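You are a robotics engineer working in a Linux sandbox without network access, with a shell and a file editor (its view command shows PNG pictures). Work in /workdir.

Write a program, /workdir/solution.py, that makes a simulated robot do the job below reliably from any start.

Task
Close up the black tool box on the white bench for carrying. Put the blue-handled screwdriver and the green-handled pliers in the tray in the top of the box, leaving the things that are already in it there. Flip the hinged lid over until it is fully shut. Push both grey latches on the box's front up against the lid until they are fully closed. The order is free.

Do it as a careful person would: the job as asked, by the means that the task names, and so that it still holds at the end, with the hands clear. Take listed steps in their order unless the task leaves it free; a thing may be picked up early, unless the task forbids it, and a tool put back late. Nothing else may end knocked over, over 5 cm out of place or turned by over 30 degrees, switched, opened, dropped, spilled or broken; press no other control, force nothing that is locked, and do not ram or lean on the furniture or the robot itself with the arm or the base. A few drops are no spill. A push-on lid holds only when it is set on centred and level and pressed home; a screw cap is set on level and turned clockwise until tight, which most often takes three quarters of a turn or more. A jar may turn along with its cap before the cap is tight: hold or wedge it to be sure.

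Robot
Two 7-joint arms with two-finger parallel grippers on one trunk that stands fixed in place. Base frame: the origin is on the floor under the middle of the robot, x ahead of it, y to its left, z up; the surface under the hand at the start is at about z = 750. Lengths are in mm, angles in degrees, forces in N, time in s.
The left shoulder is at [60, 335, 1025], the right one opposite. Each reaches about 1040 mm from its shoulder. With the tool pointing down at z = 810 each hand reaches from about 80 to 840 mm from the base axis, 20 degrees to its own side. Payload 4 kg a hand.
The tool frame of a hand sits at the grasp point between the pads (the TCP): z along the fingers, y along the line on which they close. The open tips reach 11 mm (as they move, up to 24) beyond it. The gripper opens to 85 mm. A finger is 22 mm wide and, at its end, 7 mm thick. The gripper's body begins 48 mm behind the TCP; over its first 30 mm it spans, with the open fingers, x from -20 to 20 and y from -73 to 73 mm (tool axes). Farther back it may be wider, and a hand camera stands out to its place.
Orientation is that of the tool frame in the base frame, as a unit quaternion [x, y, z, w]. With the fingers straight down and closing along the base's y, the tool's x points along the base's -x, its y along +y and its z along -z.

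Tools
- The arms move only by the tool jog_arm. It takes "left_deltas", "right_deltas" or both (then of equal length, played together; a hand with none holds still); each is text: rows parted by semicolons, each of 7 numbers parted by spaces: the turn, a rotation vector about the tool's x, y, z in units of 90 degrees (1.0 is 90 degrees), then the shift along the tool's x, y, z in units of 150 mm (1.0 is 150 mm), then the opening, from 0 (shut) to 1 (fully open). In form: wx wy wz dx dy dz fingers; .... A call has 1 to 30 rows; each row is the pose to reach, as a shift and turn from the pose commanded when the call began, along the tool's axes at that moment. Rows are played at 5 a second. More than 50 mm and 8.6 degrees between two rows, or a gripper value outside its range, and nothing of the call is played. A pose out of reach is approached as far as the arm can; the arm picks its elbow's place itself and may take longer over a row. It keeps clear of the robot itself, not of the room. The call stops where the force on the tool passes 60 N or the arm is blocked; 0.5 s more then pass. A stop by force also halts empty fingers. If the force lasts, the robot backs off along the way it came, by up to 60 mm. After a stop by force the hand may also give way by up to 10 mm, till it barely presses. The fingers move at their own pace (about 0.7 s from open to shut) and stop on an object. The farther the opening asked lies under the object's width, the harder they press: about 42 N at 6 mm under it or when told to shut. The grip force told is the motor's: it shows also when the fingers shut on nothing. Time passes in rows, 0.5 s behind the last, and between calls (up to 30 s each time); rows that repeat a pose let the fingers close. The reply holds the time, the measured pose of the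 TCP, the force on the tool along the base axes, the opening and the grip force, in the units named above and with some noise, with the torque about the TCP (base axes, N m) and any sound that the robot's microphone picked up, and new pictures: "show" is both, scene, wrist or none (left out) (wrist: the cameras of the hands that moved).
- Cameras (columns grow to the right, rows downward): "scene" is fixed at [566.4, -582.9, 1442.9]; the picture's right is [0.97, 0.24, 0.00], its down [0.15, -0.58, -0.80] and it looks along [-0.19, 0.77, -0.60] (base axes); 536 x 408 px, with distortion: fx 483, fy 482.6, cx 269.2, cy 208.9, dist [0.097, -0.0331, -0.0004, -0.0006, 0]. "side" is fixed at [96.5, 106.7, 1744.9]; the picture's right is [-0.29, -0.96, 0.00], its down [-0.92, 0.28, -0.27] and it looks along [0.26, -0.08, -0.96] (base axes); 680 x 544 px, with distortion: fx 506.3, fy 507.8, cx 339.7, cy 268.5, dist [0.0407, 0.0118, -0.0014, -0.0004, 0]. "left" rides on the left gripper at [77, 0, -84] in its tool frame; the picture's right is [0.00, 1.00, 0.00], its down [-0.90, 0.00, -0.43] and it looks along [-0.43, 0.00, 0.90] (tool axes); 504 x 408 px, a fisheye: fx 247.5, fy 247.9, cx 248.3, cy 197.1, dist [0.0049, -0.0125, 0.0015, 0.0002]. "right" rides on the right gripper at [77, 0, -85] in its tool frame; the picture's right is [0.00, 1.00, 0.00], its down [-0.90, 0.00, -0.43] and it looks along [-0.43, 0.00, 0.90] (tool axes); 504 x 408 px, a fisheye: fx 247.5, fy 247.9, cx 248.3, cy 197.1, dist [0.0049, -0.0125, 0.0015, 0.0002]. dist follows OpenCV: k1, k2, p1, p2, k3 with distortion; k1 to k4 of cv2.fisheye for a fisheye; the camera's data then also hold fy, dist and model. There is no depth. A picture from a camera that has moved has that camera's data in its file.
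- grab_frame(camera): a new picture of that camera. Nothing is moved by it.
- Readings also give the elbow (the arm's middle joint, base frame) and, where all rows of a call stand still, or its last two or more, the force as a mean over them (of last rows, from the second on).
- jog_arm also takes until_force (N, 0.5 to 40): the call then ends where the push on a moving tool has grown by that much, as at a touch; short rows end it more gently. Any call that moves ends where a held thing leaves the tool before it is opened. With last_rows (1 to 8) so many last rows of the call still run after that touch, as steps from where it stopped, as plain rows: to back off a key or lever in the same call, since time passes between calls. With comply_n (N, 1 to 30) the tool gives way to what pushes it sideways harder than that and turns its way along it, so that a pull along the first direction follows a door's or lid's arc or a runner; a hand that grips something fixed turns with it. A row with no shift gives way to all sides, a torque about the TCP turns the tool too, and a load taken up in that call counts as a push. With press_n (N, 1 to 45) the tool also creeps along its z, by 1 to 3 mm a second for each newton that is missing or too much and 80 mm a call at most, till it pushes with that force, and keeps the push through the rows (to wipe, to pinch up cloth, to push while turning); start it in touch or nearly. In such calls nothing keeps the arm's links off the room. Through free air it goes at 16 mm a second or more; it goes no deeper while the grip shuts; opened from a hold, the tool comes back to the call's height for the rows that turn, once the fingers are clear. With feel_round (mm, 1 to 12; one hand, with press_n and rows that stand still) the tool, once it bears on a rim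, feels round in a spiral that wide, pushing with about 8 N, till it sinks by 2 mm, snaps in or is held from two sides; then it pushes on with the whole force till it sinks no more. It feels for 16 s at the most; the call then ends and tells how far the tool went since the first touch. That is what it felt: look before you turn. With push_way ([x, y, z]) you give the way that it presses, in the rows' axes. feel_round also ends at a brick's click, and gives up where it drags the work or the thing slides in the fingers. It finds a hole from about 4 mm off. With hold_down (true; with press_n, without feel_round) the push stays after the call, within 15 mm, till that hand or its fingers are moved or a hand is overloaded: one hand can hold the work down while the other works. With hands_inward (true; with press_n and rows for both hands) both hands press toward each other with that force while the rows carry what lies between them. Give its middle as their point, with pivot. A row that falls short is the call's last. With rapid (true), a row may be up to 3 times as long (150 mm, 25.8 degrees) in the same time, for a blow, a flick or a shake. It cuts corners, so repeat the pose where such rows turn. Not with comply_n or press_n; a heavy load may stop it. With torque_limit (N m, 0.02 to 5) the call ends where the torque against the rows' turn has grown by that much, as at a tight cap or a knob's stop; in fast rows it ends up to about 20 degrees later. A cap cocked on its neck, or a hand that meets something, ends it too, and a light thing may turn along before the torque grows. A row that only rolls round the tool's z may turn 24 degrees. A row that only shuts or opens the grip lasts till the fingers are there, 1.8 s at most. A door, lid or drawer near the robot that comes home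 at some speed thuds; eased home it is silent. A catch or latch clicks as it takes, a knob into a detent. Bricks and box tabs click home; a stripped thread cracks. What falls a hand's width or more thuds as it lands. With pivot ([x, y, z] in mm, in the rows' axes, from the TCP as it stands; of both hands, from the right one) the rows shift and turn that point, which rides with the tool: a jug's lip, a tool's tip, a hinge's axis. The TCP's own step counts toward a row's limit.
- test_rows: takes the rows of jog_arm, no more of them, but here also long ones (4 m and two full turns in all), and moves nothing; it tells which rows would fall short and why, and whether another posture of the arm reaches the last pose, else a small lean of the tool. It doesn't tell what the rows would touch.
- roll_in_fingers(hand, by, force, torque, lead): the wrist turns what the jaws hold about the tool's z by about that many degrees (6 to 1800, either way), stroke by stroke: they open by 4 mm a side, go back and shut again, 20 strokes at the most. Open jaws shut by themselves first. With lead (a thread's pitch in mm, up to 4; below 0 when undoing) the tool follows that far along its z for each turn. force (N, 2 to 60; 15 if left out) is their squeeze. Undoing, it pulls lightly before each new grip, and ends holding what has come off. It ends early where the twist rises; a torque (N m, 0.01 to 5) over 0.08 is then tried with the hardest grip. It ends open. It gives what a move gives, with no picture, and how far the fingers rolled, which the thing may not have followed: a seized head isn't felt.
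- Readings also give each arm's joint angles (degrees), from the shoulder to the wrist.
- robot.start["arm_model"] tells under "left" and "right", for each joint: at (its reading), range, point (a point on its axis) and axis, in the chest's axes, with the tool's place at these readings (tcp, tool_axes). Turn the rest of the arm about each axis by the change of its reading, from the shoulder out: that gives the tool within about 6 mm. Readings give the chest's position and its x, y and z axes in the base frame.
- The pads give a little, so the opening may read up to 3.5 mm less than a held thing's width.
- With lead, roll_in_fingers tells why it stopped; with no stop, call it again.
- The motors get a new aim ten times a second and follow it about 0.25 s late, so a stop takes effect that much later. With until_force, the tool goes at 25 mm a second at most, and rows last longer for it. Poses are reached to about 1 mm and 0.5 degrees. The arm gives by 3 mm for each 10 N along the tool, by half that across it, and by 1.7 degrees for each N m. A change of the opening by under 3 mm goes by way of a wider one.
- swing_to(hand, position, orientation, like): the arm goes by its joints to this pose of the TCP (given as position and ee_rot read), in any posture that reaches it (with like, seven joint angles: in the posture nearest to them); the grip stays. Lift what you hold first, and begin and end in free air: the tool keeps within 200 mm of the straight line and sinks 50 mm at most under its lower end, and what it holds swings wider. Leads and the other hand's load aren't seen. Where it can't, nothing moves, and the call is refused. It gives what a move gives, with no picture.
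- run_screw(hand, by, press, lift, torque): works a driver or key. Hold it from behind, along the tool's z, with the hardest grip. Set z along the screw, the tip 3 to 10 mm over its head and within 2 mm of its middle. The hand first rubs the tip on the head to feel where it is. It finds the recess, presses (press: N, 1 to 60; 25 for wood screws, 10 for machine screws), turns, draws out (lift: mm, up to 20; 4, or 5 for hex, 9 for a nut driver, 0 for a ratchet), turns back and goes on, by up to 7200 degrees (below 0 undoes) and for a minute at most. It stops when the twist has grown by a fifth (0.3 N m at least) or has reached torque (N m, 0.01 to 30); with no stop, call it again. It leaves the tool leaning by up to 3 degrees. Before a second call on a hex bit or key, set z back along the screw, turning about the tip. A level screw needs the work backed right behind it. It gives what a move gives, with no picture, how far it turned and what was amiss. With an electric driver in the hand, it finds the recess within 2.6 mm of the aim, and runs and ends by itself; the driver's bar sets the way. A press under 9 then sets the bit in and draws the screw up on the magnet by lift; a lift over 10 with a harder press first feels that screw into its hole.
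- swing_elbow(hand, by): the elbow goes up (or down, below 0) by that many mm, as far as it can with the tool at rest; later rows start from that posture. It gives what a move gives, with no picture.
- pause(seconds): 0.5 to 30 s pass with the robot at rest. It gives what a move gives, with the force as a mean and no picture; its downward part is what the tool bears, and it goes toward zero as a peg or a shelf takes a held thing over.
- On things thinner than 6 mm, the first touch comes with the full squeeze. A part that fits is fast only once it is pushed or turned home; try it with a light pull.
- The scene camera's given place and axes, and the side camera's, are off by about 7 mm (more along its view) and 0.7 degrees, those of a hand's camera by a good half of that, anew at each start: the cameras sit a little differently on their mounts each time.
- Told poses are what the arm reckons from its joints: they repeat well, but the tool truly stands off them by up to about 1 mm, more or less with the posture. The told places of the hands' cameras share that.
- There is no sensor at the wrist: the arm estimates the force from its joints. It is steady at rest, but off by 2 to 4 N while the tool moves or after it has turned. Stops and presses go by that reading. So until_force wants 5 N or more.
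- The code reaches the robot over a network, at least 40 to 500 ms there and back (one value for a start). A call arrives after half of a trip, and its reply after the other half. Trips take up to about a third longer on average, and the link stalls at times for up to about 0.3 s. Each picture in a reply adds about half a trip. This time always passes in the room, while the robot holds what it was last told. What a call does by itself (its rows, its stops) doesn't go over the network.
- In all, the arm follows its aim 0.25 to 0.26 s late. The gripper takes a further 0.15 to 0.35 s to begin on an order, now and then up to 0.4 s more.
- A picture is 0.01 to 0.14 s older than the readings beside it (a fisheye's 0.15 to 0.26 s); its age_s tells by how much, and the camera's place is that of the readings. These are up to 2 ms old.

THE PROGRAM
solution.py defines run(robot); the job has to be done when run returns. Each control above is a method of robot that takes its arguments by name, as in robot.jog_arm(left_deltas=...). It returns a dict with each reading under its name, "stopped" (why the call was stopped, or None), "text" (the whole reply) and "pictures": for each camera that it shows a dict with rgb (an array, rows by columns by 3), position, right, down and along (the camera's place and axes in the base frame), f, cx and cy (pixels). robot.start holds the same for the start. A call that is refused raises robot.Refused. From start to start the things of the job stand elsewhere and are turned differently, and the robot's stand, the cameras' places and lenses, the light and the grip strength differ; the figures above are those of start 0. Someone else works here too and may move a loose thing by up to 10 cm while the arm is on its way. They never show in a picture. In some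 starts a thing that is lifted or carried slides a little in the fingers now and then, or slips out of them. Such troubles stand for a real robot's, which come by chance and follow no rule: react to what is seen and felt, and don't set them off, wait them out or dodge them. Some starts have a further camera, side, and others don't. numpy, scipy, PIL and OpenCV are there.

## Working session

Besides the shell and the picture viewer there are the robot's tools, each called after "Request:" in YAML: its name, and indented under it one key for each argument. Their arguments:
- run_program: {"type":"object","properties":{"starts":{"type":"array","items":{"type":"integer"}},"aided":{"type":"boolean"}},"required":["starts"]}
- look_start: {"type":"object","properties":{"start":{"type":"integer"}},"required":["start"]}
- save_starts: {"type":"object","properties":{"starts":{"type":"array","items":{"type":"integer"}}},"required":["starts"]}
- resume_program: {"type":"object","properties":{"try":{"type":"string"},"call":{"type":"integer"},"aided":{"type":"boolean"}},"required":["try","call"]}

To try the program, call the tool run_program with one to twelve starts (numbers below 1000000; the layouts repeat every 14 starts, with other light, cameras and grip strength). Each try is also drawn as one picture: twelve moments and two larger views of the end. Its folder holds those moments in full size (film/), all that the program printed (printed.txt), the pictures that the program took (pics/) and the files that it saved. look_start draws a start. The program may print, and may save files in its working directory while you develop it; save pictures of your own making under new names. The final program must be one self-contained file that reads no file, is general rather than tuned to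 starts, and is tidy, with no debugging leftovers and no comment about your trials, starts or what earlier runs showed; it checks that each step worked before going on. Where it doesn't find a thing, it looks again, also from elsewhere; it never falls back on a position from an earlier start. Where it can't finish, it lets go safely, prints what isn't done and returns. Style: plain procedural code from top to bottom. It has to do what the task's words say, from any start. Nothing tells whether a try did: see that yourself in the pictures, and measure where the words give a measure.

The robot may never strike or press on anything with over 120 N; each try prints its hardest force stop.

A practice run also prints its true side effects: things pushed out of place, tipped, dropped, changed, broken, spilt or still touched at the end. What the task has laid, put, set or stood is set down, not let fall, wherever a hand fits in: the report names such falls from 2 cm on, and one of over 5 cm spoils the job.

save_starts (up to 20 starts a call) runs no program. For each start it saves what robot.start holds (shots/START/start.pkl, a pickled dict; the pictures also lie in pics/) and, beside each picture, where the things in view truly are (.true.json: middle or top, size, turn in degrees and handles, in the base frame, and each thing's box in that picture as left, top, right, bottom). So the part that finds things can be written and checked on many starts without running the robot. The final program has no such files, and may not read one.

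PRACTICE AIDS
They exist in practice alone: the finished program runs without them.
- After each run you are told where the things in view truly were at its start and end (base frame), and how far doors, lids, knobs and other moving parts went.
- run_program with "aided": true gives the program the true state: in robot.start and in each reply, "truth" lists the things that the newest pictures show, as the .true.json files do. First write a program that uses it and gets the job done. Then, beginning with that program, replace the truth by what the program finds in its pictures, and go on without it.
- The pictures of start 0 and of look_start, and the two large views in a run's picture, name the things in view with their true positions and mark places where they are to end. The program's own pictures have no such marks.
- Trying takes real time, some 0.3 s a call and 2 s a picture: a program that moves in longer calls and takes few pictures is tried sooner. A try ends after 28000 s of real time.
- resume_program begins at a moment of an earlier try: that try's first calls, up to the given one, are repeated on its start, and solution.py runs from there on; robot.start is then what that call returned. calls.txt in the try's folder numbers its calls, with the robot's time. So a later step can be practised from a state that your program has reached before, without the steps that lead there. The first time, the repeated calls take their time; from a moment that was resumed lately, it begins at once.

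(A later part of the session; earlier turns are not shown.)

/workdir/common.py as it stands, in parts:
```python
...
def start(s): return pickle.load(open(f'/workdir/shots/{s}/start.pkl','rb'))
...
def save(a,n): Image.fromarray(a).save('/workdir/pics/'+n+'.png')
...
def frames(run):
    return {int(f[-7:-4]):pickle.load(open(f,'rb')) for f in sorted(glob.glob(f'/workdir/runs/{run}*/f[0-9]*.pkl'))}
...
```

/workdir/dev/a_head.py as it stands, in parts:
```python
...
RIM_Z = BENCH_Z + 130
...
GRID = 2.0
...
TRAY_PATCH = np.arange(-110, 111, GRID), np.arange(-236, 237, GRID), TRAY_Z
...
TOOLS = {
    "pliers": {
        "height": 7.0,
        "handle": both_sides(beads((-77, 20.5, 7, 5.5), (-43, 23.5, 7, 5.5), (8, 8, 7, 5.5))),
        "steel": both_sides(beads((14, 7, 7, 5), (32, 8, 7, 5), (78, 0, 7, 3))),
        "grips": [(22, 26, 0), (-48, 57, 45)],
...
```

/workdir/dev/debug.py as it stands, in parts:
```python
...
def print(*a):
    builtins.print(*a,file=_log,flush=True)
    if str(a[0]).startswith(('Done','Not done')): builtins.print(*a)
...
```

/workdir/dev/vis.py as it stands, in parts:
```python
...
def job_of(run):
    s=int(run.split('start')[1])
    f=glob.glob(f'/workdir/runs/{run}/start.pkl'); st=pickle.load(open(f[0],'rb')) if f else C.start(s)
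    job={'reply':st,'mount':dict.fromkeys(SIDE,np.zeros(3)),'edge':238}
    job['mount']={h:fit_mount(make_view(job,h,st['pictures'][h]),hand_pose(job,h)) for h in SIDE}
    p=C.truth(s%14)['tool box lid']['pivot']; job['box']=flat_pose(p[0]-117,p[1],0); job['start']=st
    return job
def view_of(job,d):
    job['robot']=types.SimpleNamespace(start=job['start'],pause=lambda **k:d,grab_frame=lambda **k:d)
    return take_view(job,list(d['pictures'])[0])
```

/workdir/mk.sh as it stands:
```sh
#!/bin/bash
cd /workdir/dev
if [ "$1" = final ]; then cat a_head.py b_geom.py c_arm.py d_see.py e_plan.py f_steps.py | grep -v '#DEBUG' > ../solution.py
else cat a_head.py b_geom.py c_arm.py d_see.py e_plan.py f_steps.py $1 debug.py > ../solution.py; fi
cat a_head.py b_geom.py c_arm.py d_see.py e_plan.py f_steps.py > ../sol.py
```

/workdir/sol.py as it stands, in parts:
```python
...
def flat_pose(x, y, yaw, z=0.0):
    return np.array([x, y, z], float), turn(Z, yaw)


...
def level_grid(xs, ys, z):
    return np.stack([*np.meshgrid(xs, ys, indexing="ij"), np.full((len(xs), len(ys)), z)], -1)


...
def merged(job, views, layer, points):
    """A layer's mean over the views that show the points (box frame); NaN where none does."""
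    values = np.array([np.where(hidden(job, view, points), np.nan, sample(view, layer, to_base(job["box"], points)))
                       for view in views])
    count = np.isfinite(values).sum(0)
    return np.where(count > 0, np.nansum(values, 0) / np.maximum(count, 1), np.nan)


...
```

```bash
cd /workdir && cat dev/e_plan.py
```

```text
# ---------------------------------------------------------------- planning a carry (box frame)

def carried(pose, balls):
    return np.column_stack([to_base(pose, balls[:, :3]), balls[:, 3]])


def tool_balls(kind, lie):
    return carried(lie, np.vstack([TOOLS[kind]["handle"], TOOLS[kind]["steel"]]))


def in_tray(kind, lie):
    return lie is not None and lie[0][2] > BENCH_Z and (np.abs(tool_balls(kind, lie)[:, :2]) < TRAY_HALF).all()


def tip_reach(opening):
    """How far the finger tips stand beyond the TCP; they swing on links as they close."""
    return np.sqrt(57.5 ** 2 - (opening / 2 - 5.7) ** 2) - 33


@functools.lru_cache(maxsize=None)
def finger_balls(opening):
    half, tip = opening / 2, tip_reach(opening)
    knuckle = 56 + 7 * opening / WIDE_OPEN, -66 - 23 * opening / WIDE_OPEN
    parts = [beads((x, half + 3.7, tip - 3.7, 3.7), (x, half + 3.7, tip - 35, 3.7)) for x in (-7.3, 0, 7.3)]
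    parts += [beads((0, half + 7, tip - 15, 7), (0, half + 7, tip - 37, 7))]
    parts += [beads((x, half + 9, tip - 44, 8), (x, half + 24, tip - 51, 8), (x, *knuckle, 8)) for x in (-7, 7)]
    parts += [beads((x, half + 7, tip - 46, 7), (x, 13, -77, 7)) for x in (-13, 0, 13)]
    return both_sides(np.vstack(parts))


def ball_gaps(balls, others):
    return (cdist(balls[:, :3], others[:, :3]) - others[:, 3]).min(1, initial=np.inf) - balls[:, 3]


def block_gaps(points, low, high):
    beyond = np.maximum(low - points, points - np.array(high))
    return np.linalg.norm(np.maximum(beyond, 0), axis=1) + np.minimum(beyond.max(1), 0)


def clearance(balls, clutter):
    """The least gap between balls and the box's walls, the tray's walls, the latches, the open lid or clutter."""
    points = balls[:, :3]
    section = np.column_stack([block_gaps(points[:, :2], -np.array(BOX_HALF), BOX_HALF), points[:, 2]])
    gaps = [block_gaps(section, (-12, TRAY_Z), (0, RIM_Z)), block_gaps(section, (-25, 0), (-4, TRAY_Z + 26)),
            block_gaps(to_frame((HINGE, turn(Y, LID_OPEN)), points),
                       (-2 * LID_HALF[0], -LID_HALF[1], 0), (0, LID_HALF[1], LID_THICK))]
    gaps += [block_gaps(to_frame((pivot, turn(Y, -LATCH_OUT)), points),
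                        (-9, -LATCH_HALF, 0), (9, LATCH_HALF, LATCH_LENGTH)) for pivot in LATCH_PIVOTS]
    return min((np.min(gaps, 0) - balls[:, 3]).min(), ball_gaps(balls, clutter).min())


def is_clear(balls, poses, clutter, margin):
    return all(clearance(carried(pose, balls), clutter) >= margin for pose in poses[:1] + fill_in(poses, 15, 10))


def way_in(hold):
    return [at_height(backed(hold, HOVER), TRAVEL_Z), backed(hold, HOVER), hold]


def way_out(hold):
    return [hold, backed(hold, 20), at_height(backed(hold, 20), TRAVEL_Z)]


def roomiest_arm(job, poses):
    """Room, hand and first posture of the arm that passes most easily through the poses."""
    postures = {hand: best_posture(job, hand, [compose(job["box"], pose) for pose in poses]) for hand in SIDE}
    hand = max(SIDE, key=lambda hand: postures[hand][1])
    return {"room": postures[hand][1], "hand": hand, "joints": postures[hand][0]}


def grip_choices(kind):
    """Ways to take hold of a lying tool, cheapest first: cost, hand's pose in the tool's frame, width, opening."""
    ways = []
    for (along, width, cost), lean, tilt, flip, play in itertools.product(
            TOOLS[kind]["grips"], range(-45, 46, 15), range(-36, 37, 6), (0, 180), (26, 14)):
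        camera_drop = max(lean if flip else -lean, 0)
        cost += 0.6 * abs(lean) + 0.5 * camera_drop + 2.5 * abs(tilt) + DRAG_COST * (abs(tilt) > 12) + 8 * (play < 20)
        ways.append((cost + flip / 60, along, width, lean, tilt, flip, play))
    for cost, along, width, lean, tilt, flip, play in sorted(ways):
        rot = turn(X, tilt) @ turn(Y, lean) @ turn(Z, flip) @ DOWN
        aim = np.array([along, 0, TOOLS[kind]["height"]]), rot
        fingers = carried(aim, np.vstack([finger_balls(width), finger_balls(width + play)]))
        rise = (FINGER_LIFT - (fingers[:, 2] - fingers[:, 3]).min()) / -rot[2, 2]
        pad_end = to_base(backed(aim, rise), [[x, 0, tip_reach(width)] for x in (-7, 7)])
        if pad_end[:, 2].min() < aim[0][2] - (3 if cost < DRAG_COST else 1):
            yield cost, backed(aim, rise), width, width + play


def tray_spots(kind, clutter):
    """Roomy places for the tool, lengthwise in the tray, best first.

    The screwdriver's handle keeps to the middle part, where the shaft fits whichever way it points.
    """
    spots = []
    for yaw, half in itertools.product((90, -90), (-1, 1)):
        farthest = 48 if kind == "screwdriver" and yaw * half < 0 else 114
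        lies = [flat_pose(x, half * y, yaw, TRAY_Z) for x in range(-54, 55, 6) for y in range(0, farthest + 1, 6)]
        rooms = [min(clearance(tool_balls(kind, lie), clutter), 25) + abs(lie[0][1]) / 100 - abs(lie[0][0]) / 20
                 for lie in lies]
        spots.append((max(rooms), lies[np.argmax(rooms)]))
    spots.sort(key=lambda spot: -spot[0])
    return [lie for room, lie in spots if room > spots[0][0] - 8]


def nearby_lies(job, kind, lie):
    """Lies on the bench around this one, best first: near it, in front of the box and well inside the bench's edge."""
    shifts = [np.zeros(3)] + [turn(Z, bearing) @ X * length for length in range(15, 140, 15)
                              for bearing in range(0, 360, 45)]
    lies = []
    for shift, yaw in itertools.product(shifts, range(-90, 91, 30)):
        other = lie[0] + shift, turn(Z, yaw) @ lie[1]
        points = tool_balls(kind, other)[:, :3]
        near_edge = max(job["edge"] + EDGE_ROOM - to_base(job["box"], points)[:, 0].min(), 0)
        aside = max(np.abs(points[:, 1]).max() - BOX_HALF[1], 0)
        lies.append((np.linalg.norm(shift) + abs(yaw) / 2 + 3 * near_edge + aside / 2, other))
    return [other for _, other in sorted(lies, key=lambda entry: entry[0])]


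def way_is_clear(balls, way, clutter, margin):
    """Whether balls keep the margin along a way's low part, and a wide one where it rises beside the box."""
    rise_margin = 2 * MARGIN if way[0][0][2] < TRAY_Z else margin
    return is_clear(balls, way[2:], clutter, rise_margin) and is_clear(balls, way[:3], clutter, margin)


def ways_up(job, kind, lie, clutter):
    """Ways for the tool itself, best first: just off the floor, low along it, and up past the rim."""
    lifted = shifted(lie, 12 * Z)
    if lie[0][2] >= TRAY_Z:
        return [[lie, lifted, lifted, at_height(lie, RIM_Z + 2)]]
    tool = tool_balls(kind, flat_pose(0, 0, 0))
    margin = min(MARGIN, clearance(carried(lie, tool), clutter) - 1)
    ways = ([lie, lifted, shifted(out, 12 * Z), at_height(out, CARRY_Z)] for out in nearby_lies(job, kind, lie))
    return [way for way in ways if way_is_clear(tool, way, clutter, margin)]


def ways_to_open_bench(kind, ways, clutter):
    """The low parts of those ways that lead to where the hand can take the tool from straight above."""
    _, grip, _, opening = next(grip_choices(kind))
    hand = np.vstack([finger_balls(opening), HAND_BODY])
    for lie, _, out, _ in ways:
        holds = [compose(at_height(out, BENCH_Z), (grip[0], turn(Z, flip) @ grip[1])) for flip in (0, 180)]
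        if np.linalg.norm(out[0] - lie[0]) > 15 and any(is_clear(hand, way_in(hold), clutter, 15) for hold in holds):
            yield [lie, shifted(lie, 5 * Z), at_height(out, BENCH_Z + 5)]


def plan_carry(job, kind, lie, clutter, skip):
    """A hand, grip and way that bring the tool into the tray, or else out to where it can be taken.

    The first skip grips that would do are passed over, so that a failed one isn't repeated.
    """
    on_bench = lie[0][2] < TRAY_Z
    margin = MARGIN if on_bench else 2
    spots = tray_spots(kind, clutter)
    lifts = ways_up(job, kind, lie, clutter)
    drags = list(itertools.islice(ways_to_open_bench(kind, lifts, clutter), 25))
    plans = []
    for cost, grip, width, opening in grip_choices(kind):
        approach = way_in(compose(lie, grip))
        if not is_clear(np.vstack([finger_balls(opening), HAND_BODY]), approach[::-1], clutter, margin):
            continue
        holding = carried(grip, np.vstack([finger_balls(width), HAND_BODY]))
        drag = on_bench and cost >= DRAG_COST
        ways = drags if drag else lifts
        start = next((way for way in ways if way_is_clear(holding, way, clutter, margin - 1)), None)
        if start is None:
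            continue
        height = start[-1][0][2]
        ends = [[at_height(start[-1], BENCH_Z)]] if drag else [[at_height(spot, height), spot] for spot in spots]
        options = []
        for end in (end for end in ends if is_clear(holding, start[-1:] + end, clutter, 2)):
            poses = approach + [compose(step, grip) for step in start[2:] + end[:-1]] + way_out(compose(end[-1], grip))
            options.append({"kind": kind, "grip": grip, "width": width, "opening": opening, "way": start + end,
                            **roomiest_arm(job, poses)})
        if any(option["room"] > 8 for option in options):
            plans.append(max(options, key=lambda option: min(option["room"], 20)))
        if len(plans) > skip:
            break
    return plans[-1] if plans else None


def hook_choices(kind, side):
    """Poses, in the tool's frame, of shut fingers that stand just behind it and lean toward that side of it."""
    tool = tool_balls(kind, flat_pose(0, 0, 0))
    ways = [(8 * rank + tilt + abs(lean), along, tilt, lean, roll) for (rank, along), tilt, lean, roll
            in itertools.product(enumerate(TOOLS[kind]["hooks"]), (10, 20, 28, 36), (-30, 0, 30), (0, 90, 180, 270))]
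    for _, along, tilt, lean, roll in sorted(ways):
        rot = turn(X, -side * tilt) @ turn(Y, lean) @ turn(Z, roll) @ DOWN
        aim = backed((along * X, rot), tip_reach(0))
        fingers = carried(aim, finger_balls(0))
        aim = shifted(aim, (FINGER_LIFT - (fingers[:, 2] - fingers[:, 3]).min()) * Z)
        for behind in range(0, 60, 2):
            hook = shifted(aim, -side * behind * Y)
            if ball_gaps(carried(hook, finger_balls(0)), tool).min() > 2:
                yield hook
                break


def plan_rake(job, kind, lie, clutter, skip):
    """A hand and way that draw a tool out from the box's wall, or in from its rim. For skip see plan_carry."""
    if in_tray(kind, lie):
        return None
    core = np.array(TRAY_HALF) - 40
    side = np.sign(lie[1][:2, 1] @ (lie[0][:2] - np.clip(lie[0][:2], -core, core)))
    margin = 3
    if lie[0][2] >= TRAY_Z:
        lie, side, margin = at_height(lie, RIM_Z), -side, 1
    way = [lie, shifted(lie, 65 * side * lie[1][:, 1])]
    plans = []
    for hook in hook_choices(kind, side) if side else []:
        poses = way_in(compose(way[0], hook)) + way_out(compose(way[1], hook))
        if is_clear(np.vstack([finger_balls(0), HAND_BODY]), poses[2::-1] + poses, clutter, margin):
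            plan = {"kind": kind, "grip": hook, "opening": 0, "way": way, **roomiest_arm(job, poses)}
            plans += [plan] if plan["room"] > 5 else []
        if len(plans) > skip:
            break
    return plans[-1] if plans else None
```

```bash
cd /workdir && cat dev/f_steps.py
```

```text
# ---------------------------------------------------------------- stowing the tools

def locate_box(job, shut):
    """Look down on the box and note its pose. Gives that view, or None if the box isn't found."""
    for hand, spot in TOP_VIEWS:
        before, views = job["box"], look_from(job, hand, [spot])
        if not views:
            continue
        rough = search_box(views, before, shut)
        box = fit_box(views, rough, shut)
        job["box"] = box or rough
        print('box', shut, box and (box[0].round(1), turn_between(np.eye(3), box[1])[2].round(1)))  #DEBUG
        if box and np.linalg.norm(box[0] - before[0]) < 25:
            return views[0]
    return None


def survey(job):
    """Where the tools lie (None if one isn't seen) and what else is in the tray."""
    top = locate_box(job, shut=False)
    if top is None:
        return dict.fromkeys(TOOLS), None
    views = [top]
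    lies = {kind: find_tool(job, views, kind, [TRAY_PATCH]) for kind in TOOLS}
    for hand, spots in BENCH_VIEWS:
        if not all(lies.values()):
            views += look_from(job, hand, spots)
            lies = {kind: lies[kind] or find_tool(job, views, kind, [BENCH_PATCH, TRAY_PATCH]) for kind in TOOLS}
    job["edge"] = bench_edge(job, views)
    print('   edge', job['edge'])  #DEBUG
    return lies, tray_clutter(job, top, lies)


def withdraw(job, hand, distance):
    """Back the hand out along its fingers, then up to where it may swing."""
    move(job, hand, [backed(hand_pose(job, hand), distance)], step=10)
    if hand_pose(job, hand)[0][2] < TRAVEL_Z:
        move(job, hand, [at_height(hand_pose(job, hand), TRAVEL_Z)], step=20)


def look_closely(job, hand, kind, lie):
    """The tool's lie and likeness as the nearing hand sees it; the known lie where it has no fair view of that."""
    view = take_view(job, hand)
    sight = to_base(job["box"], lie[0]) - view["eye"][0]
    shown = np.isfinite(merged(job, [view], kind, carried(lie, TOOLS[kind]["handle"])[:, :3])).mean()
    if shown < 0.75 or -sight[2] < 0.4 * np.linalg.norm(sight):
        return lie, 1.0
    xs, ys = (lie[0][axis] + np.arange(-190, 191, GRID) for axis in (0, 1))
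    return match_tool(job, [view], kind, xs, ys, lie[0][2], lie[1][:, 0])


def reach_for(job, plan):
    """Bring the fingers to the tool, looking again on the way. False if it isn't there or they are stopped.

    A tool that is plainly seen lying otherwise than planned is noted in the plan.
    """
    hand, lie = plan["hand"], plan["way"][0]
    hold = compose(job["box"], compose(lie, plan["grip"]))
    if not travel(job, hand, way_in(hold)[0], plan["joints"]):
        return False
    job["opening"][hand] = plan["opening"]
    for distance in (HOVER, 45):
        if not move(job, hand, [backed(hold, distance)], step=15):
            return False
        seen, likeness = look_closely(job, hand, plan["kind"], lie)
        print('   close look', plan['kind'], distance, seen and relative(lie, seen)[0].round(1), seen and turn_between(lie[1], seen[1]).round(1), likeness)  #DEBUG
        if likeness < 0.5 or np.linalg.norm(seen[0] - lie[0]) > 14 or abs(turn_between(lie[1], seen[1])[2]) > 10:
            plan["seen"] = seen if likeness > 0.85 else None
            return False
        lie = seen
        hold = compose(job["box"], compose(lie, plan["grip"]))
    move(job, hand, [hold], step=3, until_force=10)
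    return np.linalg.norm(hand_pose(job, hand)[0] - hold[0]) < 5


def holds(job, plan):
    return max(plan["width"] - 9, 1.5) < job["reply"][plan["hand"] + "_opening"] < plan["width"] + 7


def lead(job, plan, way, **options):
    """Take the held tool along a part of its way. True if it got there in the fingers."""
    poses = [compose(job["box"], compose(step, plan["grip"])) for step in way[:1] + fill_in(way, 15, 5)]
    return holds(job, plan) and move(job, plan["hand"], poses, **options) and holds(job, plan)


def carry(job, plan):
    """Take the tool along the planned way, or back if it meets something. True if it was set down, not dropped."""
    hand, way, set_down = plan["hand"], plan["way"], False
    if reach_for(job, plan):
        set_fingers(job, hand, 0)
        lifted = shifted(hand_pose(job, hand), way[1][0] - way[0][0])
        if holds(job, plan) and move(job, hand, [lifted], step=4) and lead(job, plan, way[1:-2]):
            if not lead(job, plan, way[-3:-1], until_force=8):
                lead(job, plan, way[-3:-2], step=15)
        set_down = holds(job, plan) and lower(job, plan)
        set_fingers(job, hand, min(plan["opening"], plan["width"] + 14))
    withdraw(job, hand, 20 if set_down else HOVER)
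    return set_down


def rake(job, plan):
    """Draw the tool along the bench with the shut fingers. True if they got behind it and made their stroke."""
    hand, (first, last) = plan["hand"], plan["way"]
    pull = job["box"][1] @ (last[0] - first[0])
    raked = reach_for(job, plan) and move(job, hand, [shifted(hand_pose(job, hand), pull)], step=4, until_force=15)
    withdraw(job, hand, 20 if raked else HOVER)
    return raked


def lower(job, plan):
    """Lower the held tool until it, or the fingers, come to rest. True if that is on the bench or the tray's floor."""
    hand = plan["hand"]
    here = hand_pose(job, hand)
    over_box = (np.abs(to_frame(job["box"], here[0])[:2]) < BOX_HALF).all()
    height = (TRAY_Z if over_box else BENCH_Z) + plan["grip"][0][2]
    if move(job, hand, [at_height(here, min(height + 25, here[0][2]))], step=5, until_force=12):
        move(job, hand, [at_height(here, height)], step=2, until_force=12)
    return holds(job, plan) and hand_pose(job, hand)[0][2] < height + 18


def next_stroke(job, kinds, lies, things, misses):
    """The next thing to do for one of these tools, and its plan: a carry if one fits, else a rake."""
    for (planner, action), kind in itertools.product(((plan_carry, carry), (plan_rake, rake)), kinds):
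        others = [tool_balls(other, lie) for other, lie in lies.items() if lie and other != kind]
        plan = planner(job, kind, lies[kind], np.vstack([things] + others), misses[kind] // 2)
        if plan:
            return action, plan
    return None, None


def stow_tools(job):
    """Put both tools in the tray; one that fell into it is set down anew. Gives the names of those left out."""
    unsettled = dict.fromkeys(TOOLS, False)
    misses = dict.fromkeys(TOOLS, 0)
    lies, things = survey(job)
    for _ in range(18):
        print('survey', {k: l and (compose(job['box'], l)[0].round(0).tolist(), turn_between(np.eye(3), compose(job['box'], l)[1])[2].round(0).item()) for k, l in lies.items()})  #DEBUG
        kinds = [kind for kind in sorted(TOOLS, key=lambda kind: misses[kind] // 3)
                 if lies[kind] and (unsettled[kind] or not in_tray(kind, lies[kind]))]
        action, plan = next_stroke(job, kinds, lies, things, misses)
        if plan is None:
            break
        print('plan', action.__name__, plan['kind'], plan['hand'], plan['grip'][0].round(0), plan['grip'][1][:, 2].round(2), plan['opening'], [w[0].round(0).tolist() for w in plan['way']])  #DEBUG
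        kind = plan["kind"]
        worked = action(job, plan)
        unsettled[kind] = action is rake or not worked
        misses[kind] += not worked
        print('result', worked)  #DEBUG
        if plan.get("seen"):
            lies[kind] = plan["seen"]
        else:
            lies, things = survey(job)
    return [kind for kind in TOOLS if not in_tray(kind, lies[kind])]


# ---------------------------------------------------------------- lid and latches

def lid_hold(job, angle, slant):
    """The right hand's pose astride the end of the lid at this angle. A slant brings the wrist nearer the robot."""
    share = angle / LID_OPEN
    rot = turn(Z, slant * (2 * share - 1)) @ turn(X, (25 + slant / 2) * share - 5) @ np.column_stack([X, -Z, Y])
    return compose(job["box"], compose((HINGE, turn(Y, angle)), ([-195, -LID_HALF[1], LID_THICK / 2], rot)))


def flip_lid(job):
    """Take the lid's end loosely between the fingers, lead it over and down, and slip out from under it."""
    for slant in (0, 10, 20):
        arc = [lid_hold(job, angle, slant) for angle in np.linspace(LID_OPEN, 5.5, 25)]
        outside = backed(arc[0], 70)
        high = shifted(outside, [-150, -30, 60])
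        joints, room = best_posture(job, "right", [high, outside] + arc[::4])
        if room > 8:
            break
    park(job, "right")
    job["opening"]["right"] = 70
    if not travel(job, "right", high, joints):
        return
    if move(job, "right", [outside]):
        if move(job, "right", arc[:1], step=5, until_force=10):
            set_fingers(job, "right", 44 + slant / 4)
            move(job, "right", arc[1:], step=12)
        move(job, "right", [backed(hand_pose(job, "right"), 70)], step=5)
    move(job, "right", [at_height(shifted(hand_pose(job, "right"), -40 * Y), high[0][2])])
    park(job, "right")


def lid_gap(job):
    """Press lightly on the front of the lid: how far over its shut height it is felt, or None if it isn't there."""
    touch = compose(job["box"], (HINGE + [-200, 0, LID_THICK + tip_reach(0)], DOWN))
    job["opening"]["right"] = 0
    if not (travel(job, "right", shifted(touch, 120 * Z)) and move(job, "right", [shifted(touch, 50 * Z)], rest=3)):
        return None
    if move(job, "right", [shifted(touch, 10 * Z)], step=4, until_force=10):
        move(job, "right", [shifted(touch, -9 * Z)], step=1, until_force=10)
    gap = hand_pose(job, "right")[0][2] - touch[0][2]
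    print('lid gap', gap)  #DEBUG
    withdraw(job, "right", 20)
    return gap if gap > -6 else None


def shut_lid(job):
    """Flip the lid over, again if the fingers missed it. True if it is then felt lying on the rim."""
    for _ in range(3):
        flip_lid(job)
        gap = lid_gap(job)
        if gap is not None and gap > 5:
            gap = lid_gap(job)
        if gap is not None:
            return gap <= 5
        locate_box(job, shut=False)
    return False


def latch_push(job, pivot, angle, lean):
    """The pose in which the flank of the shut fingers bears on the tab of a latch standing at this angle.

    The fingers ride up along the tab as the latch rises, so that their friction helps it along.
    """
    tab = pivot + turn(Y, -angle) @ [-LATCH_TAB, 0, LATCH_LENGTH]
    rot = turn(Y, -30) @ turn(X, lean) @ DOWN
    from_tip = np.interp(angle, [0, LATCH_OUT], [10, 26])
    return compose(job["box"], (tab - rot @ [-11, 0, tip_reach(0) - from_tip], rot))


def push_latch(job, pivot, angle):
    """Lift a latch from below and push it on round, a little beyond its click."""
    inward = job["box"][1][:, 0]
    options = []
    for hand, lean in itertools.product(SIDE, (0, -15, 15)):
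        arc = [latch_push(job, pivot, step, lean) for step in np.linspace(np.clip(angle + 15, 20, 82), 12, 10)]
        before = shifted(arc[0], -25 * inward)
        joints, room = best_posture(job, hand, [at_height(before, TRAVEL_Z + 30), before] + arc[::3])
        options.append((min(room, 15) - abs(lean) / 5, hand, joints, before, arc, latch_push(job, pivot, 0, lean)))
    _, hand, joints, before, arc, home = max(options, key=lambda option: option[0])
    job["opening"][hand], job["clicked"] = 0, False
    if not travel(job, hand, at_height(before, TRAVEL_Z + 30), joints):
        return
    if move(job, hand, [before], step=20) and move(job, hand, arc, step=5):
        for depth in range(-4, 13, 4):
            last_push = job["clicked"]
            if not move(job, hand, [shifted(home, depth * inward)], step=1, until_force=20) or last_push:
                break
    clear = shifted(hand_pose(job, hand), -40 * inward)
    move(job, hand, [clear, at_height(clear, TRAVEL_Z + 30)], step=20)


def raise_latch(job, pivot, angle):
    """Take a latch that hangs too low for a push by its edges and swing it up until it sticks out."""
    rot = turn(Y, -30) @ DOWN
    arc = [backed((pivot + turn(Y, -step) @ Z * (LATCH_LENGTH - 8), rot), 8) for step in np.linspace(angle, 70, 10)]
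    arm = roomiest_arm(job, way_in(arc[0]) + arc[::3])
    high, *way = [compose(job["box"], pose) for pose in way_in(arc[0]) + arc]
    hand = arm["hand"]
    job["opening"][hand] = 2 * LATCH_HALF + 24
    if travel(job, hand, high, arm["joints"]):
        if move(job, hand, way[:1]) and move(job, hand, way[1:2], step=5, until_force=10):
            set_fingers(job, hand, LATCH_PINCH)
            move(job, hand, way[2:], step=4)
            set_fingers(job, hand, 2 * LATCH_HALF + 24)
        withdraw(job, hand, HOVER)


def close_latches(job):
    """Push the latches home, looking before and after each. True if both are seen closed."""
    tries = [0, 0]
    while True:
        view = locate_box(job, shut=True)
        if view is None:
            return False
        angles = [latch_angle(job, view, pivot) for pivot in LATCH_PIVOTS]
        print('latches', angles)  #DEBUG
        index = next((i for i, angle in enumerate(angles) if angle > LATCH_HOME and tries[i] < 4), None)
        if index is None:
            return max(angles) <= LATCH_HOME
        tries[index] += 1
        action = push_latch if angles[index] < 105 else raise_latch
        action(job, LATCH_PIVOTS[index], angles[index])


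def run(robot):
    job = {"robot": robot, "reply": robot.start, "opening": dict.fromkeys(SIDE, WIDE_OPEN),
           "mount": dict.fromkeys(SIDE, np.zeros(3)), "clicked": False}
    pictures = robot.start["pictures"]
    job["mount"] = {hand: fit_mount(make_view(job, hand, pictures[hand]), hand_pose(job, hand)) for hand in SIDE}
    job["box"] = search_box([make_view(job, hand, pictures[hand]) for hand in SIDE], AHEAD, shut=False)

    missing = stow_tools(job)
    if missing:
        print(f"Not done: the {' and the '.join(missing)} didn't get into the tray; lid and latches are left open.")
    elif not shut_lid(job):
        print("Not done: the tools are in the tray, but the lid isn't shut and the latches are left open.")
    elif not close_latches(job):
        print("Not done: the tools are in the tray and the lid is shut, but the latches aren't both seen closed.")
    else:
        print("Done: both tools are in the tray, the lid is shut and both latches are closed.")
    for hand in SIDE:
        park(job, hand)
```

```bash
cd /workdir && ls -d runs/* 2>/dev/null | tail -12; ls; cat lg.sh; cat dev/t_drop2.py; cat dev/t_drop.py; cat dev/debug.py; cat dev/ed.py
```

```text
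runs/013_start5
runs/013_start6
runs/013_start8
runs/014_start12
runs/014_start4
runs/015_start10
runs/016_start11
runs/016_start2
runs/016_start7
runs/016_start9
runs/017_start11
runs/017_start7
common.py
dev
lg.sh
log.txt
mk.sh
pics
runs
shots
sol.py
solution.py
start0
#!/bin/bash
# short log of runs
for d in /workdir/runs/$1*; do echo "== $(basename $d)"; grep -E '^(survey|plan|result|lid gap|latches|Done|Not|cpu|box .* (None|\[\]))|stopped|REFUSED|thud|close look' $d/log.txt | grep -v 'lid_gap<' | grep -v 'flip_lid.*thud' | sed 's/\.0\b//g' | cut -c1-${2:-190}; done
# dev test: let each tool fall once on its way
_lead = lead; _done = set()
def lead(job, plan, way, **o):
    k, h = plan['kind'], plan['hand']
    if k in _done or plan['way'][-1][0][2] < 800 or 'until_force' not in o: return _lead(job, plan, way, **o)
    _done.add(k)
    rng = np.random.default_rng(int(job['robot'].start['pictures']['left']['rgb'].sum()) + len(k))
    x = rng.uniform(-102, -92) if k == "pliers" else rng.uniform(-100, -85)
    lie = min(fill_in(way, 5, 3), key=lambda w: abs(w[0][0] - x))
    print('plan drop at', lie[0].round(), turn_between(np.eye(3), lie[1]).round())
    _lead(job, plan, [way[0], lie])
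    set_fingers(job, h, 45); set_fingers(job, h, 0)
    return False
_close = close_latches
def close_latches(job):
    for pivot, end in zip(LATCH_PIVOTS, (175, 175)):
        rot = turn(Y, -30) @ DOWN
        poses = [backed((pivot + turn(Y, -a) @ [8, 0, 50], rot), tip_reach(0)) for a in np.linspace(55, end - 10, 8)]
        poses = [at_height(poses[0], TRAVEL_Z)] + poses
        arm = roomiest_arm(job, poses); h = arm['hand']
        P = [compose(job['box'], p) for p in poses]
        job['opening'][h] = 0
        if travel(job, h, P[0], arm['joints']):
            move(job, h, P[1:], step=6); withdraw(job, h, HOVER)
    return _close(job)
# dev test: let each tool fall once on its way
_lead = lead; _done = set()
def lead(job, plan, way, **o):
    k, h = plan['kind'], plan['hand']
    if k in _done or plan['way'][-1][0][2] < 800 or 'until_force' not in o: return _lead(job, plan, way, **o)
    _done.add(k)
    rng = np.random.default_rng(int(job['robot'].start['pictures']['left']['rgb'].sum()) + len(k))
    x = rng.uniform(-102, -92) if k == "pliers" else rng.uniform(-100, -85)
    lie = min(fill_in(way, 5, 3), key=lambda w: abs(w[0][0] - x))
    print('plan drop at', lie[0].round(), turn_between(np.eye(3), lie[1]).round())
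    _lead(job, plan, [way[0], lie])
    set_fingers(job, h, 45); set_fingers(job, h, 0)
    return False


# ---- development only
import pickle as _pk, time as _time, sys as _sys
class _Spy:
    def __init__(s, robot):
        s._r = robot; s.start = robot.start; s.Refused = robot.Refused; s.n = 0; s.last = robot.start; s.shots = []
    def __getattr__(s, name):
        f = getattr(s._r, name)
        def call(**kw):
            fr = _sys._getframe(1); who = []
            while fr and len(who) < 3:
                who.append(fr.f_code.co_name); fr = fr.f_back
            who = '<'.join(who[1:])
            s.n += 1
            try: r = f(**kw)
            except s.Refused as e:
                print(f'  #{s.n} {name} {who} REFUSED', e); raise
            if name == 'grab_frame':
                d = dict(s.last); d['pictures'] = r['pictures']; d['truth'] = r.get('truth'); d['who'] = who; d.pop('arm_model', None)
                _pk.dump(d, open(f'f{s.n:03d}.pkl', 'wb'))
                print(f'  #{s.n} grab {kw["camera"]} {who}')
                return r
            if 'time_s' not in r:
                print(f'  #{s.n} {name}', r['text']); return r
            s.last = r
            h = kw.get('hand') or ('left' if 'left_deltas' in kw else 'right')
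            extra = [l for l in r['text'].split('\n') if not l.startswith(('left_', 'right_', 'chest', 'time_s')) and 'joints allow' not in l]
            I = lambda v: '[' + ' '.join('%.0f' % a for a in v) + ']'
            print(f"  #{s.n} {name[:5]} {who} {h[0]} t{r['time_s']:.0f} p{r[h+'_position']} F{I(r[h+'_contact_force'])} o{r[h+'_opening']} q{I(r[h+'_joint angles'])}", ('like' + I(kw['like'])) if 'like' in kw and np.abs(np.array(kw['like'])-r[h+'_joint angles']).max()>5 else '', *extra)
            return r
        return call
import builtins
_log=open("log.txt","w")
def print(*a):
    builtins.print(*a,file=_log,flush=True)
    if str(a[0]).startswith(('Done','Not done')): builtins.print(*a)
_run = run
def run(robot):
    _pk.dump({**robot.start, 'pictures': {h: robot.start['pictures'][h] for h in SIDE}}, open('start.pkl', 'wb'))
    _run(_Spy(robot))
    print('cpu', _time.process_time())
import re
def sub(f,a,b,n=1):
    p='/workdir/dev/'+f; s=open(p).read(); assert s.count(a)>=1,(f,a); assert n==0 or s.count(a)==n,(f,a,s.count(a)); open(p,'w').write(s.replace(a,b))
def func(f,name,new):
    p='/workdir/dev/'+f; s=open(p).read()
    m=re.search(r'^def '+name+r'\(.*?(\n\n\n|\Z)',s,re.S|re.M); assert m,name
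    open(p,'w').write(s[:m.start()]+(new.strip('\n')+'\n\n\n' if new.strip() else '')+s[m.end():])
```

```bash
cd /workdir && ./lg.sh 017_start7 200 | tail -30; ls runs/017_start7 | tail -20; ls runs/017_start7/pics | tail -12
```

```text
   close look pliers 110 [17.6 22.6  0. ] [0. 0. 8.] 0.1387262752691063
result False
survey {'pliers': ([474, -72, 836], 76), 'screwdriver': ([569, -81, 836], -92)}
plan rake pliers right [10. 26. 27.] [ 0.    0.17 -0.98] 0 [[-96, -100, 880], [-33, -115, 880]]
   close look pliers 110 [7.9 3.9 0. ] [ 0.   0.  14.2] 0.23394484511957625
result False
survey {'pliers': ([474, -72, 836], 76), 'screwdriver': ([569, -81, 836], -93)}
plan rake pliers right [30. 26. 26.] [ 0.    0.17 -0.98] 0 [[-95, -100, 880], [-32, -116, 880]]
   close look pliers 110 [-2.2  3.2  0. ] [ 0.   0.  19.5] 0.3421116770669012
result False
survey {'pliers': ([474, -72, 836], 76), 'screwdriver': ([569, -82, 836], -92)}
plan rake pliers right [30. 26. 26.] [ 0.    0.17 -0.98] 0 [[-95, -99, 880], [-32, -114, 880]]
   close look pliers 110 [-1.   3.4  0. ] [ 0.   0.  18.5] 0.3539632820226701
result False
survey {'pliers': ([474, -73, 836], 76), 'screwdriver': ([569, -82, 836], -92)}
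plan rake pliers right [30. 24. 27.] [ 0.    0.17 -0.98] 0 [[-96, -100, 880], [-33, -115, 880]]
   close look pliers 110 [12.2 -0.7  0. ] [ 0.   0.  10.5] 0.7430877387576595
result False
survey {'pliers': ([474, -71, 836], 77), 'screwdriver': ([570, -82, 836], -93)}
plan rake pliers right [30. 24. 27.] [ 0.    0.17 -0.98] 0 [[-96, -98, 880], [-33, -113, 880]]
   close look pliers 110 [10.6 -0.9  0. ] [ 0.   0.  10.3] 0.7417339567277518
result False
survey {'pliers': ([474, -73, 836], 76), 'screwdriver': ([569, -82, 836], -92)}
plan rake pliers right [30. 26. 26.] [ 0.    0.17 -0.98] 0 [[-95, -99, 880], [-32, -115, 880]]
   close look pliers 110 [0. 0. 0.] [0. 0. 0.] 1
   close look pliers 45 [0. 0. 0.] [0. 0. 0.] 1
result True
survey {'pliers': None, 'screwdriver': ([569, -82, 836], -92)}
Not done: the pliers didn't get into the tray; lid and latches are left open.
cpu 60.403201947
f149.pkl
f153.pkl
f157.pkl
f161.pkl
f165.pkl
f169.pkl
f172.pkl
f179.pkl
f182.pkl
f185.pkl
f189.pkl
f192.pkl
f196.pkl
film
film.png
log.txt
pics
printed.txt
solution.py
start.pkl
217_right.json
217_right.png
221_right.json
221_right.png
224_right.json
224_right.png
228_left.json
228_left.png
231_left.json
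231_left.png
235_right.json
235_right.png
```

```bash
cd /workdir && python3 -c "
from PIL import Image
import glob
fs=sorted(glob.glob('runs/017_start7/pics/*.png'))[-6:]
ims=[Image.open(f).convert('RGB') for f in fs]
W=Image.new('RGB',(504*3,408*2))
for i,m in enumerate(ims): W.paste(m,(504*(i%3),408*(i//3)))
W.save('/tmp/m.png')
print(fs)
"; cat dev/vis.py; cat common.py
```

```text
['runs/017_start7/pics/217_right.png', 'runs/017_start7/pics/221_right.png', 'runs/017_start7/pics/224_right.png', 'runs/017_start7/pics/228_left.png', 'runs/017_start7/pics/231_left.png', 'runs/017_start7/pics/235_right.png']
import sys,glob,pickle,types; sys.path.insert(0,'/workdir')
import common as C
from sol import *
import sol
np.set_printoptions(precision=1,suppress=True,linewidth=200)
def job_of(run):
    s=int(run.split('start')[1])
    f=glob.glob(f'/workdir/runs/{run}/start.pkl'); st=pickle.load(open(f[0],'rb')) if f else C.start(s)
    job={'reply':st,'mount':dict.fromkeys(SIDE,np.zeros(3)),'edge':238}
    job['mount']={h:fit_mount(make_view(job,h,st['pictures'][h]),hand_pose(job,h)) for h in SIDE}
    p=C.truth(s%14)['tool box lid']['pivot']; job['box']=flat_pose(p[0]-117,p[1],0); job['start']=st
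    return job
def view_of(job,d):
    job['robot']=types.SimpleNamespace(start=job['start'],pause=lambda **k:d,grab_frame=lambda **k:d)
    return take_view(job,list(d['pictures'])[0])
import json,pickle,glob,numpy as np
def truth(s):
    d={}
    for f in sorted(glob.glob(f'/workdir/shots/{s}/pics/*.true.json')):
        for t in json.load(open(f))['things']:
            t=dict(t); t.pop('box',None); d[t['name']]=t
    return d
def start(s): return pickle.load(open(f'/workdir/shots/{s}/start.pkl','rb'))
import cv2
from PIL import Image
from scipy.spatial.transform import Rotation as Rot
def project(p,P):
    P=np.asarray(P,float); d=P-p['position']
    x,y,z=d@p['right'],d@p['down'],d@p['along']
    k=p.get('dist',np.zeros(5)); fy=p.get('fy',p['f'])
    if p.get('model')=='fisheye':
        r=np.hypot(x,y)+1e-9; t=np.arctan2(r,z); t2=t*t
        s=t*(1+t2*(k[0]+t2*(k[1]+t2*(k[2]+t2*k[3]))))/r
        u,v=x*s,y*s
    else:
        a,b=x/z,y/z; r2=a*a+b*b; s=1+r2*(k[0]+r2*(k[1]+r2*k[4]))
        u=a*s+2*k[2]*a*b+k[3]*(r2+2*a*a); v=b*s+k[2]*(r2+2*b*b)+2*k[3]*a*b
    return np.stack([p['cx']+p['f']*u,p['cy']+fy*v],-1)
def plane(p,o,ex,ey,w,h,res):
    "picture resampled on a plane; o is the top left corner"
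    i,j=np.meshgrid(np.arange(int(w/res))*res,np.arange(int(h/res))*res)
    P=np.array(o,float)+i[...,None]*np.array(ex,float)+j[...,None]*np.array(ey,float)
    uv=project(p,P).astype(np.float32)
    return cv2.remap(p['rgb'],uv[...,0],uv[...,1],cv2.INTER_CUBIC)
def gam(a,g=0.6): return (255*(a/255.)**g).astype(np.uint8)
def save(a,n): Image.fromarray(a).save('/workdir/pics/'+n+'.png')
def grid(im,res,step=20,x0=0,y0=0):
    im=im.copy(); o=im.copy()
    for i in range(0,int(im.shape[1]*res),step):
        cv2.line(o,(int(i/res),0),(int(i/res),9999),(0,255,255),1)
    for i in range(0,int(im.shape[0]*res),step):
        cv2.line(o,(0,int(i/res)),(9999,int(i/res)),(0,255,255),1)
    im=cv2.addWeighted(im,0.75,o,0.25,0)
    return im
def frames(run):
    return {int(f[-7:-4]):pickle.load(open(f,'rb')) for f in sorted(glob.glob(f'/workdir/runs/{run}*/f[0-9]*.pkl'))}
def pic(d): return list(d['pictures'].values())[0]
def sheet(run,ns=None,cols=4,g=0.7,name='a',k=1):
    F=frames(run); ims=[]
    for n,d in F.items():
        c=list(d['pictures'])[0]
        if (ns and n in ns) or (not ns and c in('left','right')):
            im=cv2.resize(gam(pic(d)['rgb'],g),(int(504*k),int(408*k)),interpolation=cv2.INTER_AREA if k<1 else cv2.INTER_CUBIC).copy(); cv2.putText(im,f'{n} {c}',(5,20),0,0.7,(255,0,0),2); ims.append(im)
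    tile(ims,cols,name)
def tile(ims,cols,name='a'):
    while len(ims)%cols: ims.append(ims[0]*0)
    save(np.vstack([np.hstack(ims[i:i+cols]) for i in range(0,len(ims),cols)]),name)
```

View /tmp/m.png

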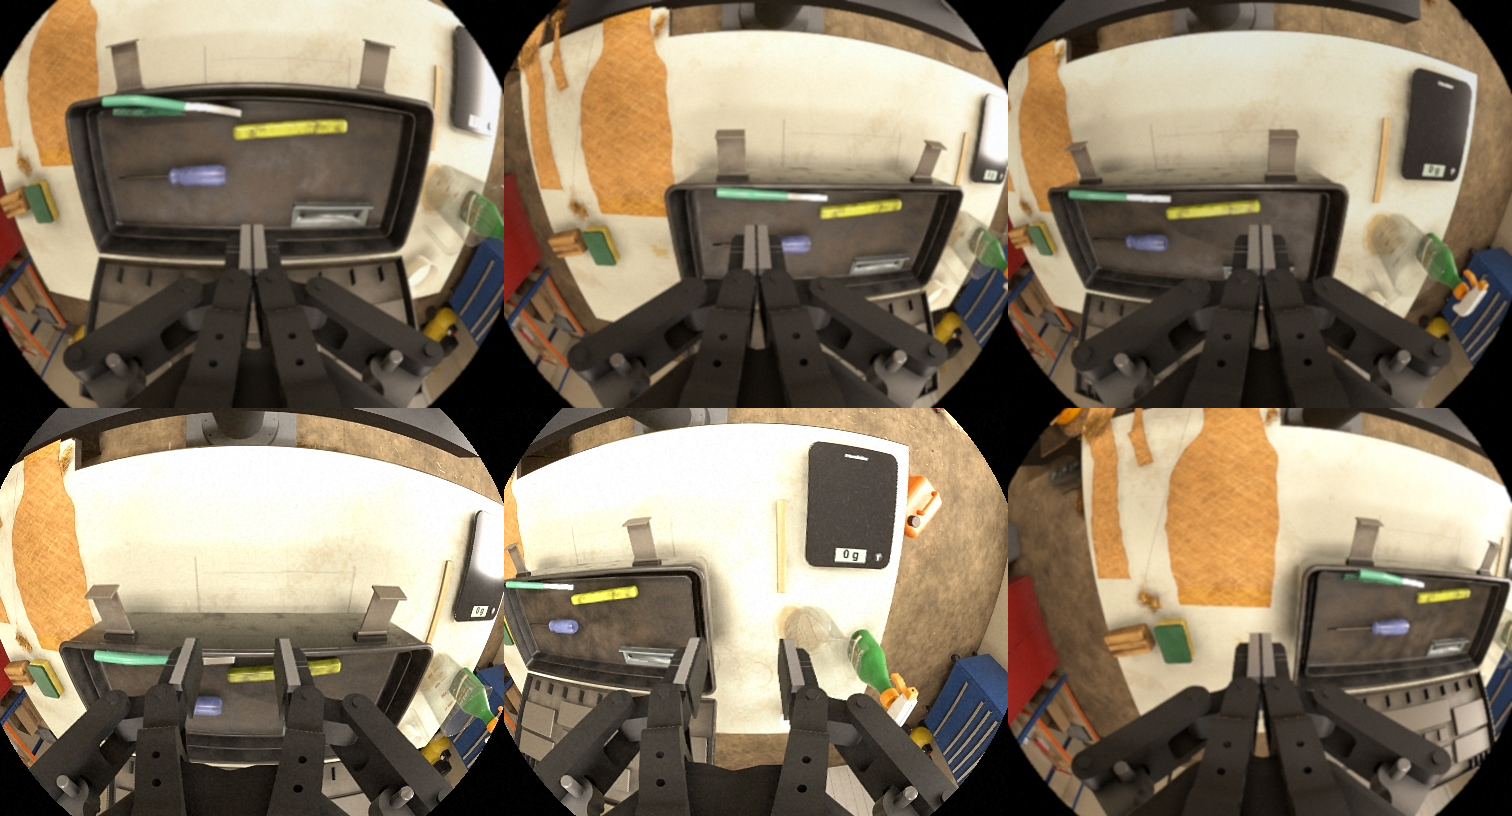

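```bash
cd /workdir && ./mk.sh && cat > dev/off11.py <<'E'
from vis import *
import os,re
def area(job,view,kind):
    xs,ys,_=TRAY_PATCH
    t=merged(job,[view],kind,level_grid(xs,ys,RIM_Z))
    t=t-np.clip(np.nanmedian(t),-0.04,0.02)
    return [int((np.nan_to_num(t)>th).sum()*GRID**2) for th in (0.06,0.09,0.12)]
for d in sorted(glob.glob('/workdir/runs/*')):
    run=os.path.basename(d)
    if not os.path.exists(d+'/start.pkl'): continue
    F=C.frames(run+'/../'+run) if False else {int(f[-7:-4]):f for f in sorted(glob.glob(d+'/f[0-9]*.pkl'))}
    tops=[]
    for n,f in F.items():
        x=pickle.load(open(f,'rb'))
        if x['who'][2:3]==['locate_box']: tops.append((n,x))
    if not tops: continue
    job=job_of(run)
    m=re.findall(r'box False \(array\(\[ *([-\d.]+) *, *([-\d.]+) *,.*float64\(([-\d.]+)\)',open(d+'/log.txt').read())
    if not m: continue
    job['box']=flat_pose(*map(float,m[0]))
    out=[]
    for n,x in (tops[0],tops[len(m)-1]):
        v=view_of(job,x); out.append([area(job,v,k) for k in TOOLS])
    print(run,out)
E
cd dev && python3 off11.py
```

```text
(no output)
```

```bash
cd /workdir && grep -E 'grab|^box' runs/017_start7/log.txt | head -5; cd dev; sed -i "s/if x\['who'\]\[2:3\]==\['locate_box'\]: tops.append((n,x))/if re.search(r'#%d grab[^\\\\n]*\\\\nbox False'%n,open(d+'\/log.txt').read()): tops.append((n,x))/" off11.py; python3 off11.py
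```

```text
  #4 grab right look_from<locate_box
box False (array([570.7,  26.9,   0. ]), np.float64(-0.0))
  #7 grab right look_from<survey
  #10 grab right look_from<survey
  #14 grab right look_closely<reach_for
007_start0 [[[0, 0, 0], [4, 0, 0]], [[2308, 2092, 1888], [1656, 1492, 964]]]
007_start1 [[[8, 0, 0], [0, 0, 0]], [[2496, 2216, 1996], [1748, 1604, 1368]]]
007_start2 [[[0, 0, 0], [0, 0, 0]], [[2360, 2104, 1920], [1756, 1460, 800]]]
007_start3 [[[0, 0, 0], [8, 0, 0]], [[2388, 2096, 1860], [1680, 1540, 1268]]]
007_start5 [[[0, 0, 0], [0, 0, 0]], [[2324, 2072, 1840], [1652, 1276, 460]]]
007_start6 [[[0, 0, 0], [0, 0, 0]], [[2388, 2152, 1980], [1900, 1684, 1200]]]
008_start14 [[[0, 0, 0], [0, 0, 0]], [[2160, 1992, 1704], [1648, 1476, 1044]]]
008_start18 [[[0, 0, 0], [0, 0, 0]], [[2632, 2404, 2180], [1844, 1728, 1524]]]
008_start19 [[[0, 0, 0], [0, 0, 0]], [[2440, 2200, 2012], [1728, 1364, 772]]]
009_start12 [[[4, 0, 0], [8, 0, 0]], [[2592, 2328, 2108], [1676, 1564, 1316]]]
009_start7 [[[0, 0, 0], [0, 0, 0]], [[2524, 2212, 1996], [1560, 1436, 860]]]
009_start8 [[[0, 0, 0], [0, 0, 0]], [[2476, 2268, 2064], [1620, 1396, 1024]]]
009_start9 [[[0, 0, 0], [0, 0, 0]], [[0, 0, 0], [0, 0, 0]]]
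010_start105 [[[0, 0, 0], [12, 0, 0]], [[2320, 2064, 1852], [1596, 1420, 756]]]
010_start106 [[[0, 0, 0], [0, 0, 0]], [[2308, 2128, 1940], [1636, 1468, 792]]]
010_start108 [[[0, 0, 0], [0, 0, 0]], [[2348, 2096, 1812], [1620, 1380, 608]]]
010_start109 [[[0, 0, 0], [0, 0, 0]], [[2468, 2224, 1952], [1580, 1144, 172]]]
010_start110 [[[12, 0, 0], [12, 0, 0]], [[2428, 2108, 1948], [1628, 1400, 764]]]
010_start111 [[[0, 0, 0], [0, 0, 0]], [[2276, 2080, 1912], [1788, 1644, 1216]]]
011_start112 [[[0, 0, 0], [0, 0, 0]], [[2404, 2200, 1980], [0, 0, 0]]]
011_start113 [[[0, 0, 0], [0, 0, 0]], [[2264, 2048, 1832], [1564, 1348, 784]]]
011_start114 [[[0, 0, 0], [0, 0, 0]], [[2536, 2332, 2048], [1768, 1456, 776]]]
011_start115 [[[0, 0, 0], [0, 0, 0]], [[2304, 2072, 1752], [1540, 1292, 580]]]
011_start116 [[[0, 0, 0], [12, 0, 0]], [[2392, 2152, 1888], [1712, 1556, 1128]]]
011_start117 [[[0, 0, 0], [0, 0, 0]], [[0, 0, 0], [1676, 1552, 1088]]]
011_start118 [[[0, 0, 0], [0, 0, 0]], [[2404, 2176, 1968], [1684, 1520, 972]]]
011_start121 [[[0, 0, 0], [0, 0, 0]], [[2408, 2216, 1992], [1704, 1560, 1216]]]
012_start112 [[[0, 0, 0], [0, 0, 0]], [[2400, 2208, 2012], [1660, 1560, 1312]]]
012_start117 [[[0, 0, 0], [0, 0, 0]], [[2320, 2124, 1936], [1784, 1612, 1128]]]
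012_start19 [[[0, 0, 0], [0, 0, 0]], [[2428, 2176, 2004], [1728, 1360, 788]]]
012_start6 [[[0, 0, 0], [0, 0, 0]], [[2412, 2192, 1912], [1748, 1504, 1164]]]
013_start10 [[[0, 0, 0], [0, 0, 0]], [[2548, 2324, 2084], [1748, 1596, 1288]]]
013_start12 [[[0, 0, 0], [20, 0, 0]], [[0, 0, 0], [20, 0, 0]]]
013_start5 [[[0, 0, 0], [0, 0, 0]], [[2380, 2088, 1780], [1676, 1384, 556]]]
013_start6 [[[0, 0, 0], [0, 0, 0]], [[2412, 2152, 1916], [1756, 1528, 1204]]]
013_start8 [[[0, 0, 0], [0, 0, 0]], [[2440, 2216, 2004], [1640, 1492, 976]]]
014_start12 [[[4, 0, 0], [4, 0, 0]], [[2564, 2332, 2112], [8, 0, 0]]]
014_start4 [[[0, 0, 0], [0, 0, 0]], [[2548, 2300, 2028], [1704, 1520, 776]]]
015_start10 [[[0, 0, 0], [0, 0, 0]], [[0, 0, 0], [0, 0, 0]]]
016_start11 [[[0, 0, 0], [0, 0, 0]], [[2696, 2480, 2236], [1564, 1376, 820]]]
016_start2 [[[0, 0, 0], [0, 0, 0]], [[2360, 2116, 1896], [1652, 1428, 696]]]
016_start7 [[[0, 0, 0], [0, 0, 0]], [[1396, 1260, 1148], [1760, 1540, 1364]]]
016_start9 [[[0, 0, 0], [0, 0, 0]], [[2248, 2032, 1828], [1700, 1536, 1264]]]
017_start11 [[[0, 0, 0], [0, 0, 0]], [[2760, 2508, 2344], [1508, 1268, 844]]]
017_start7 [[[0, 0, 0], [0, 0, 0]], [[2476, 2336, 2188], [1736, 1544, 1300]]]
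```

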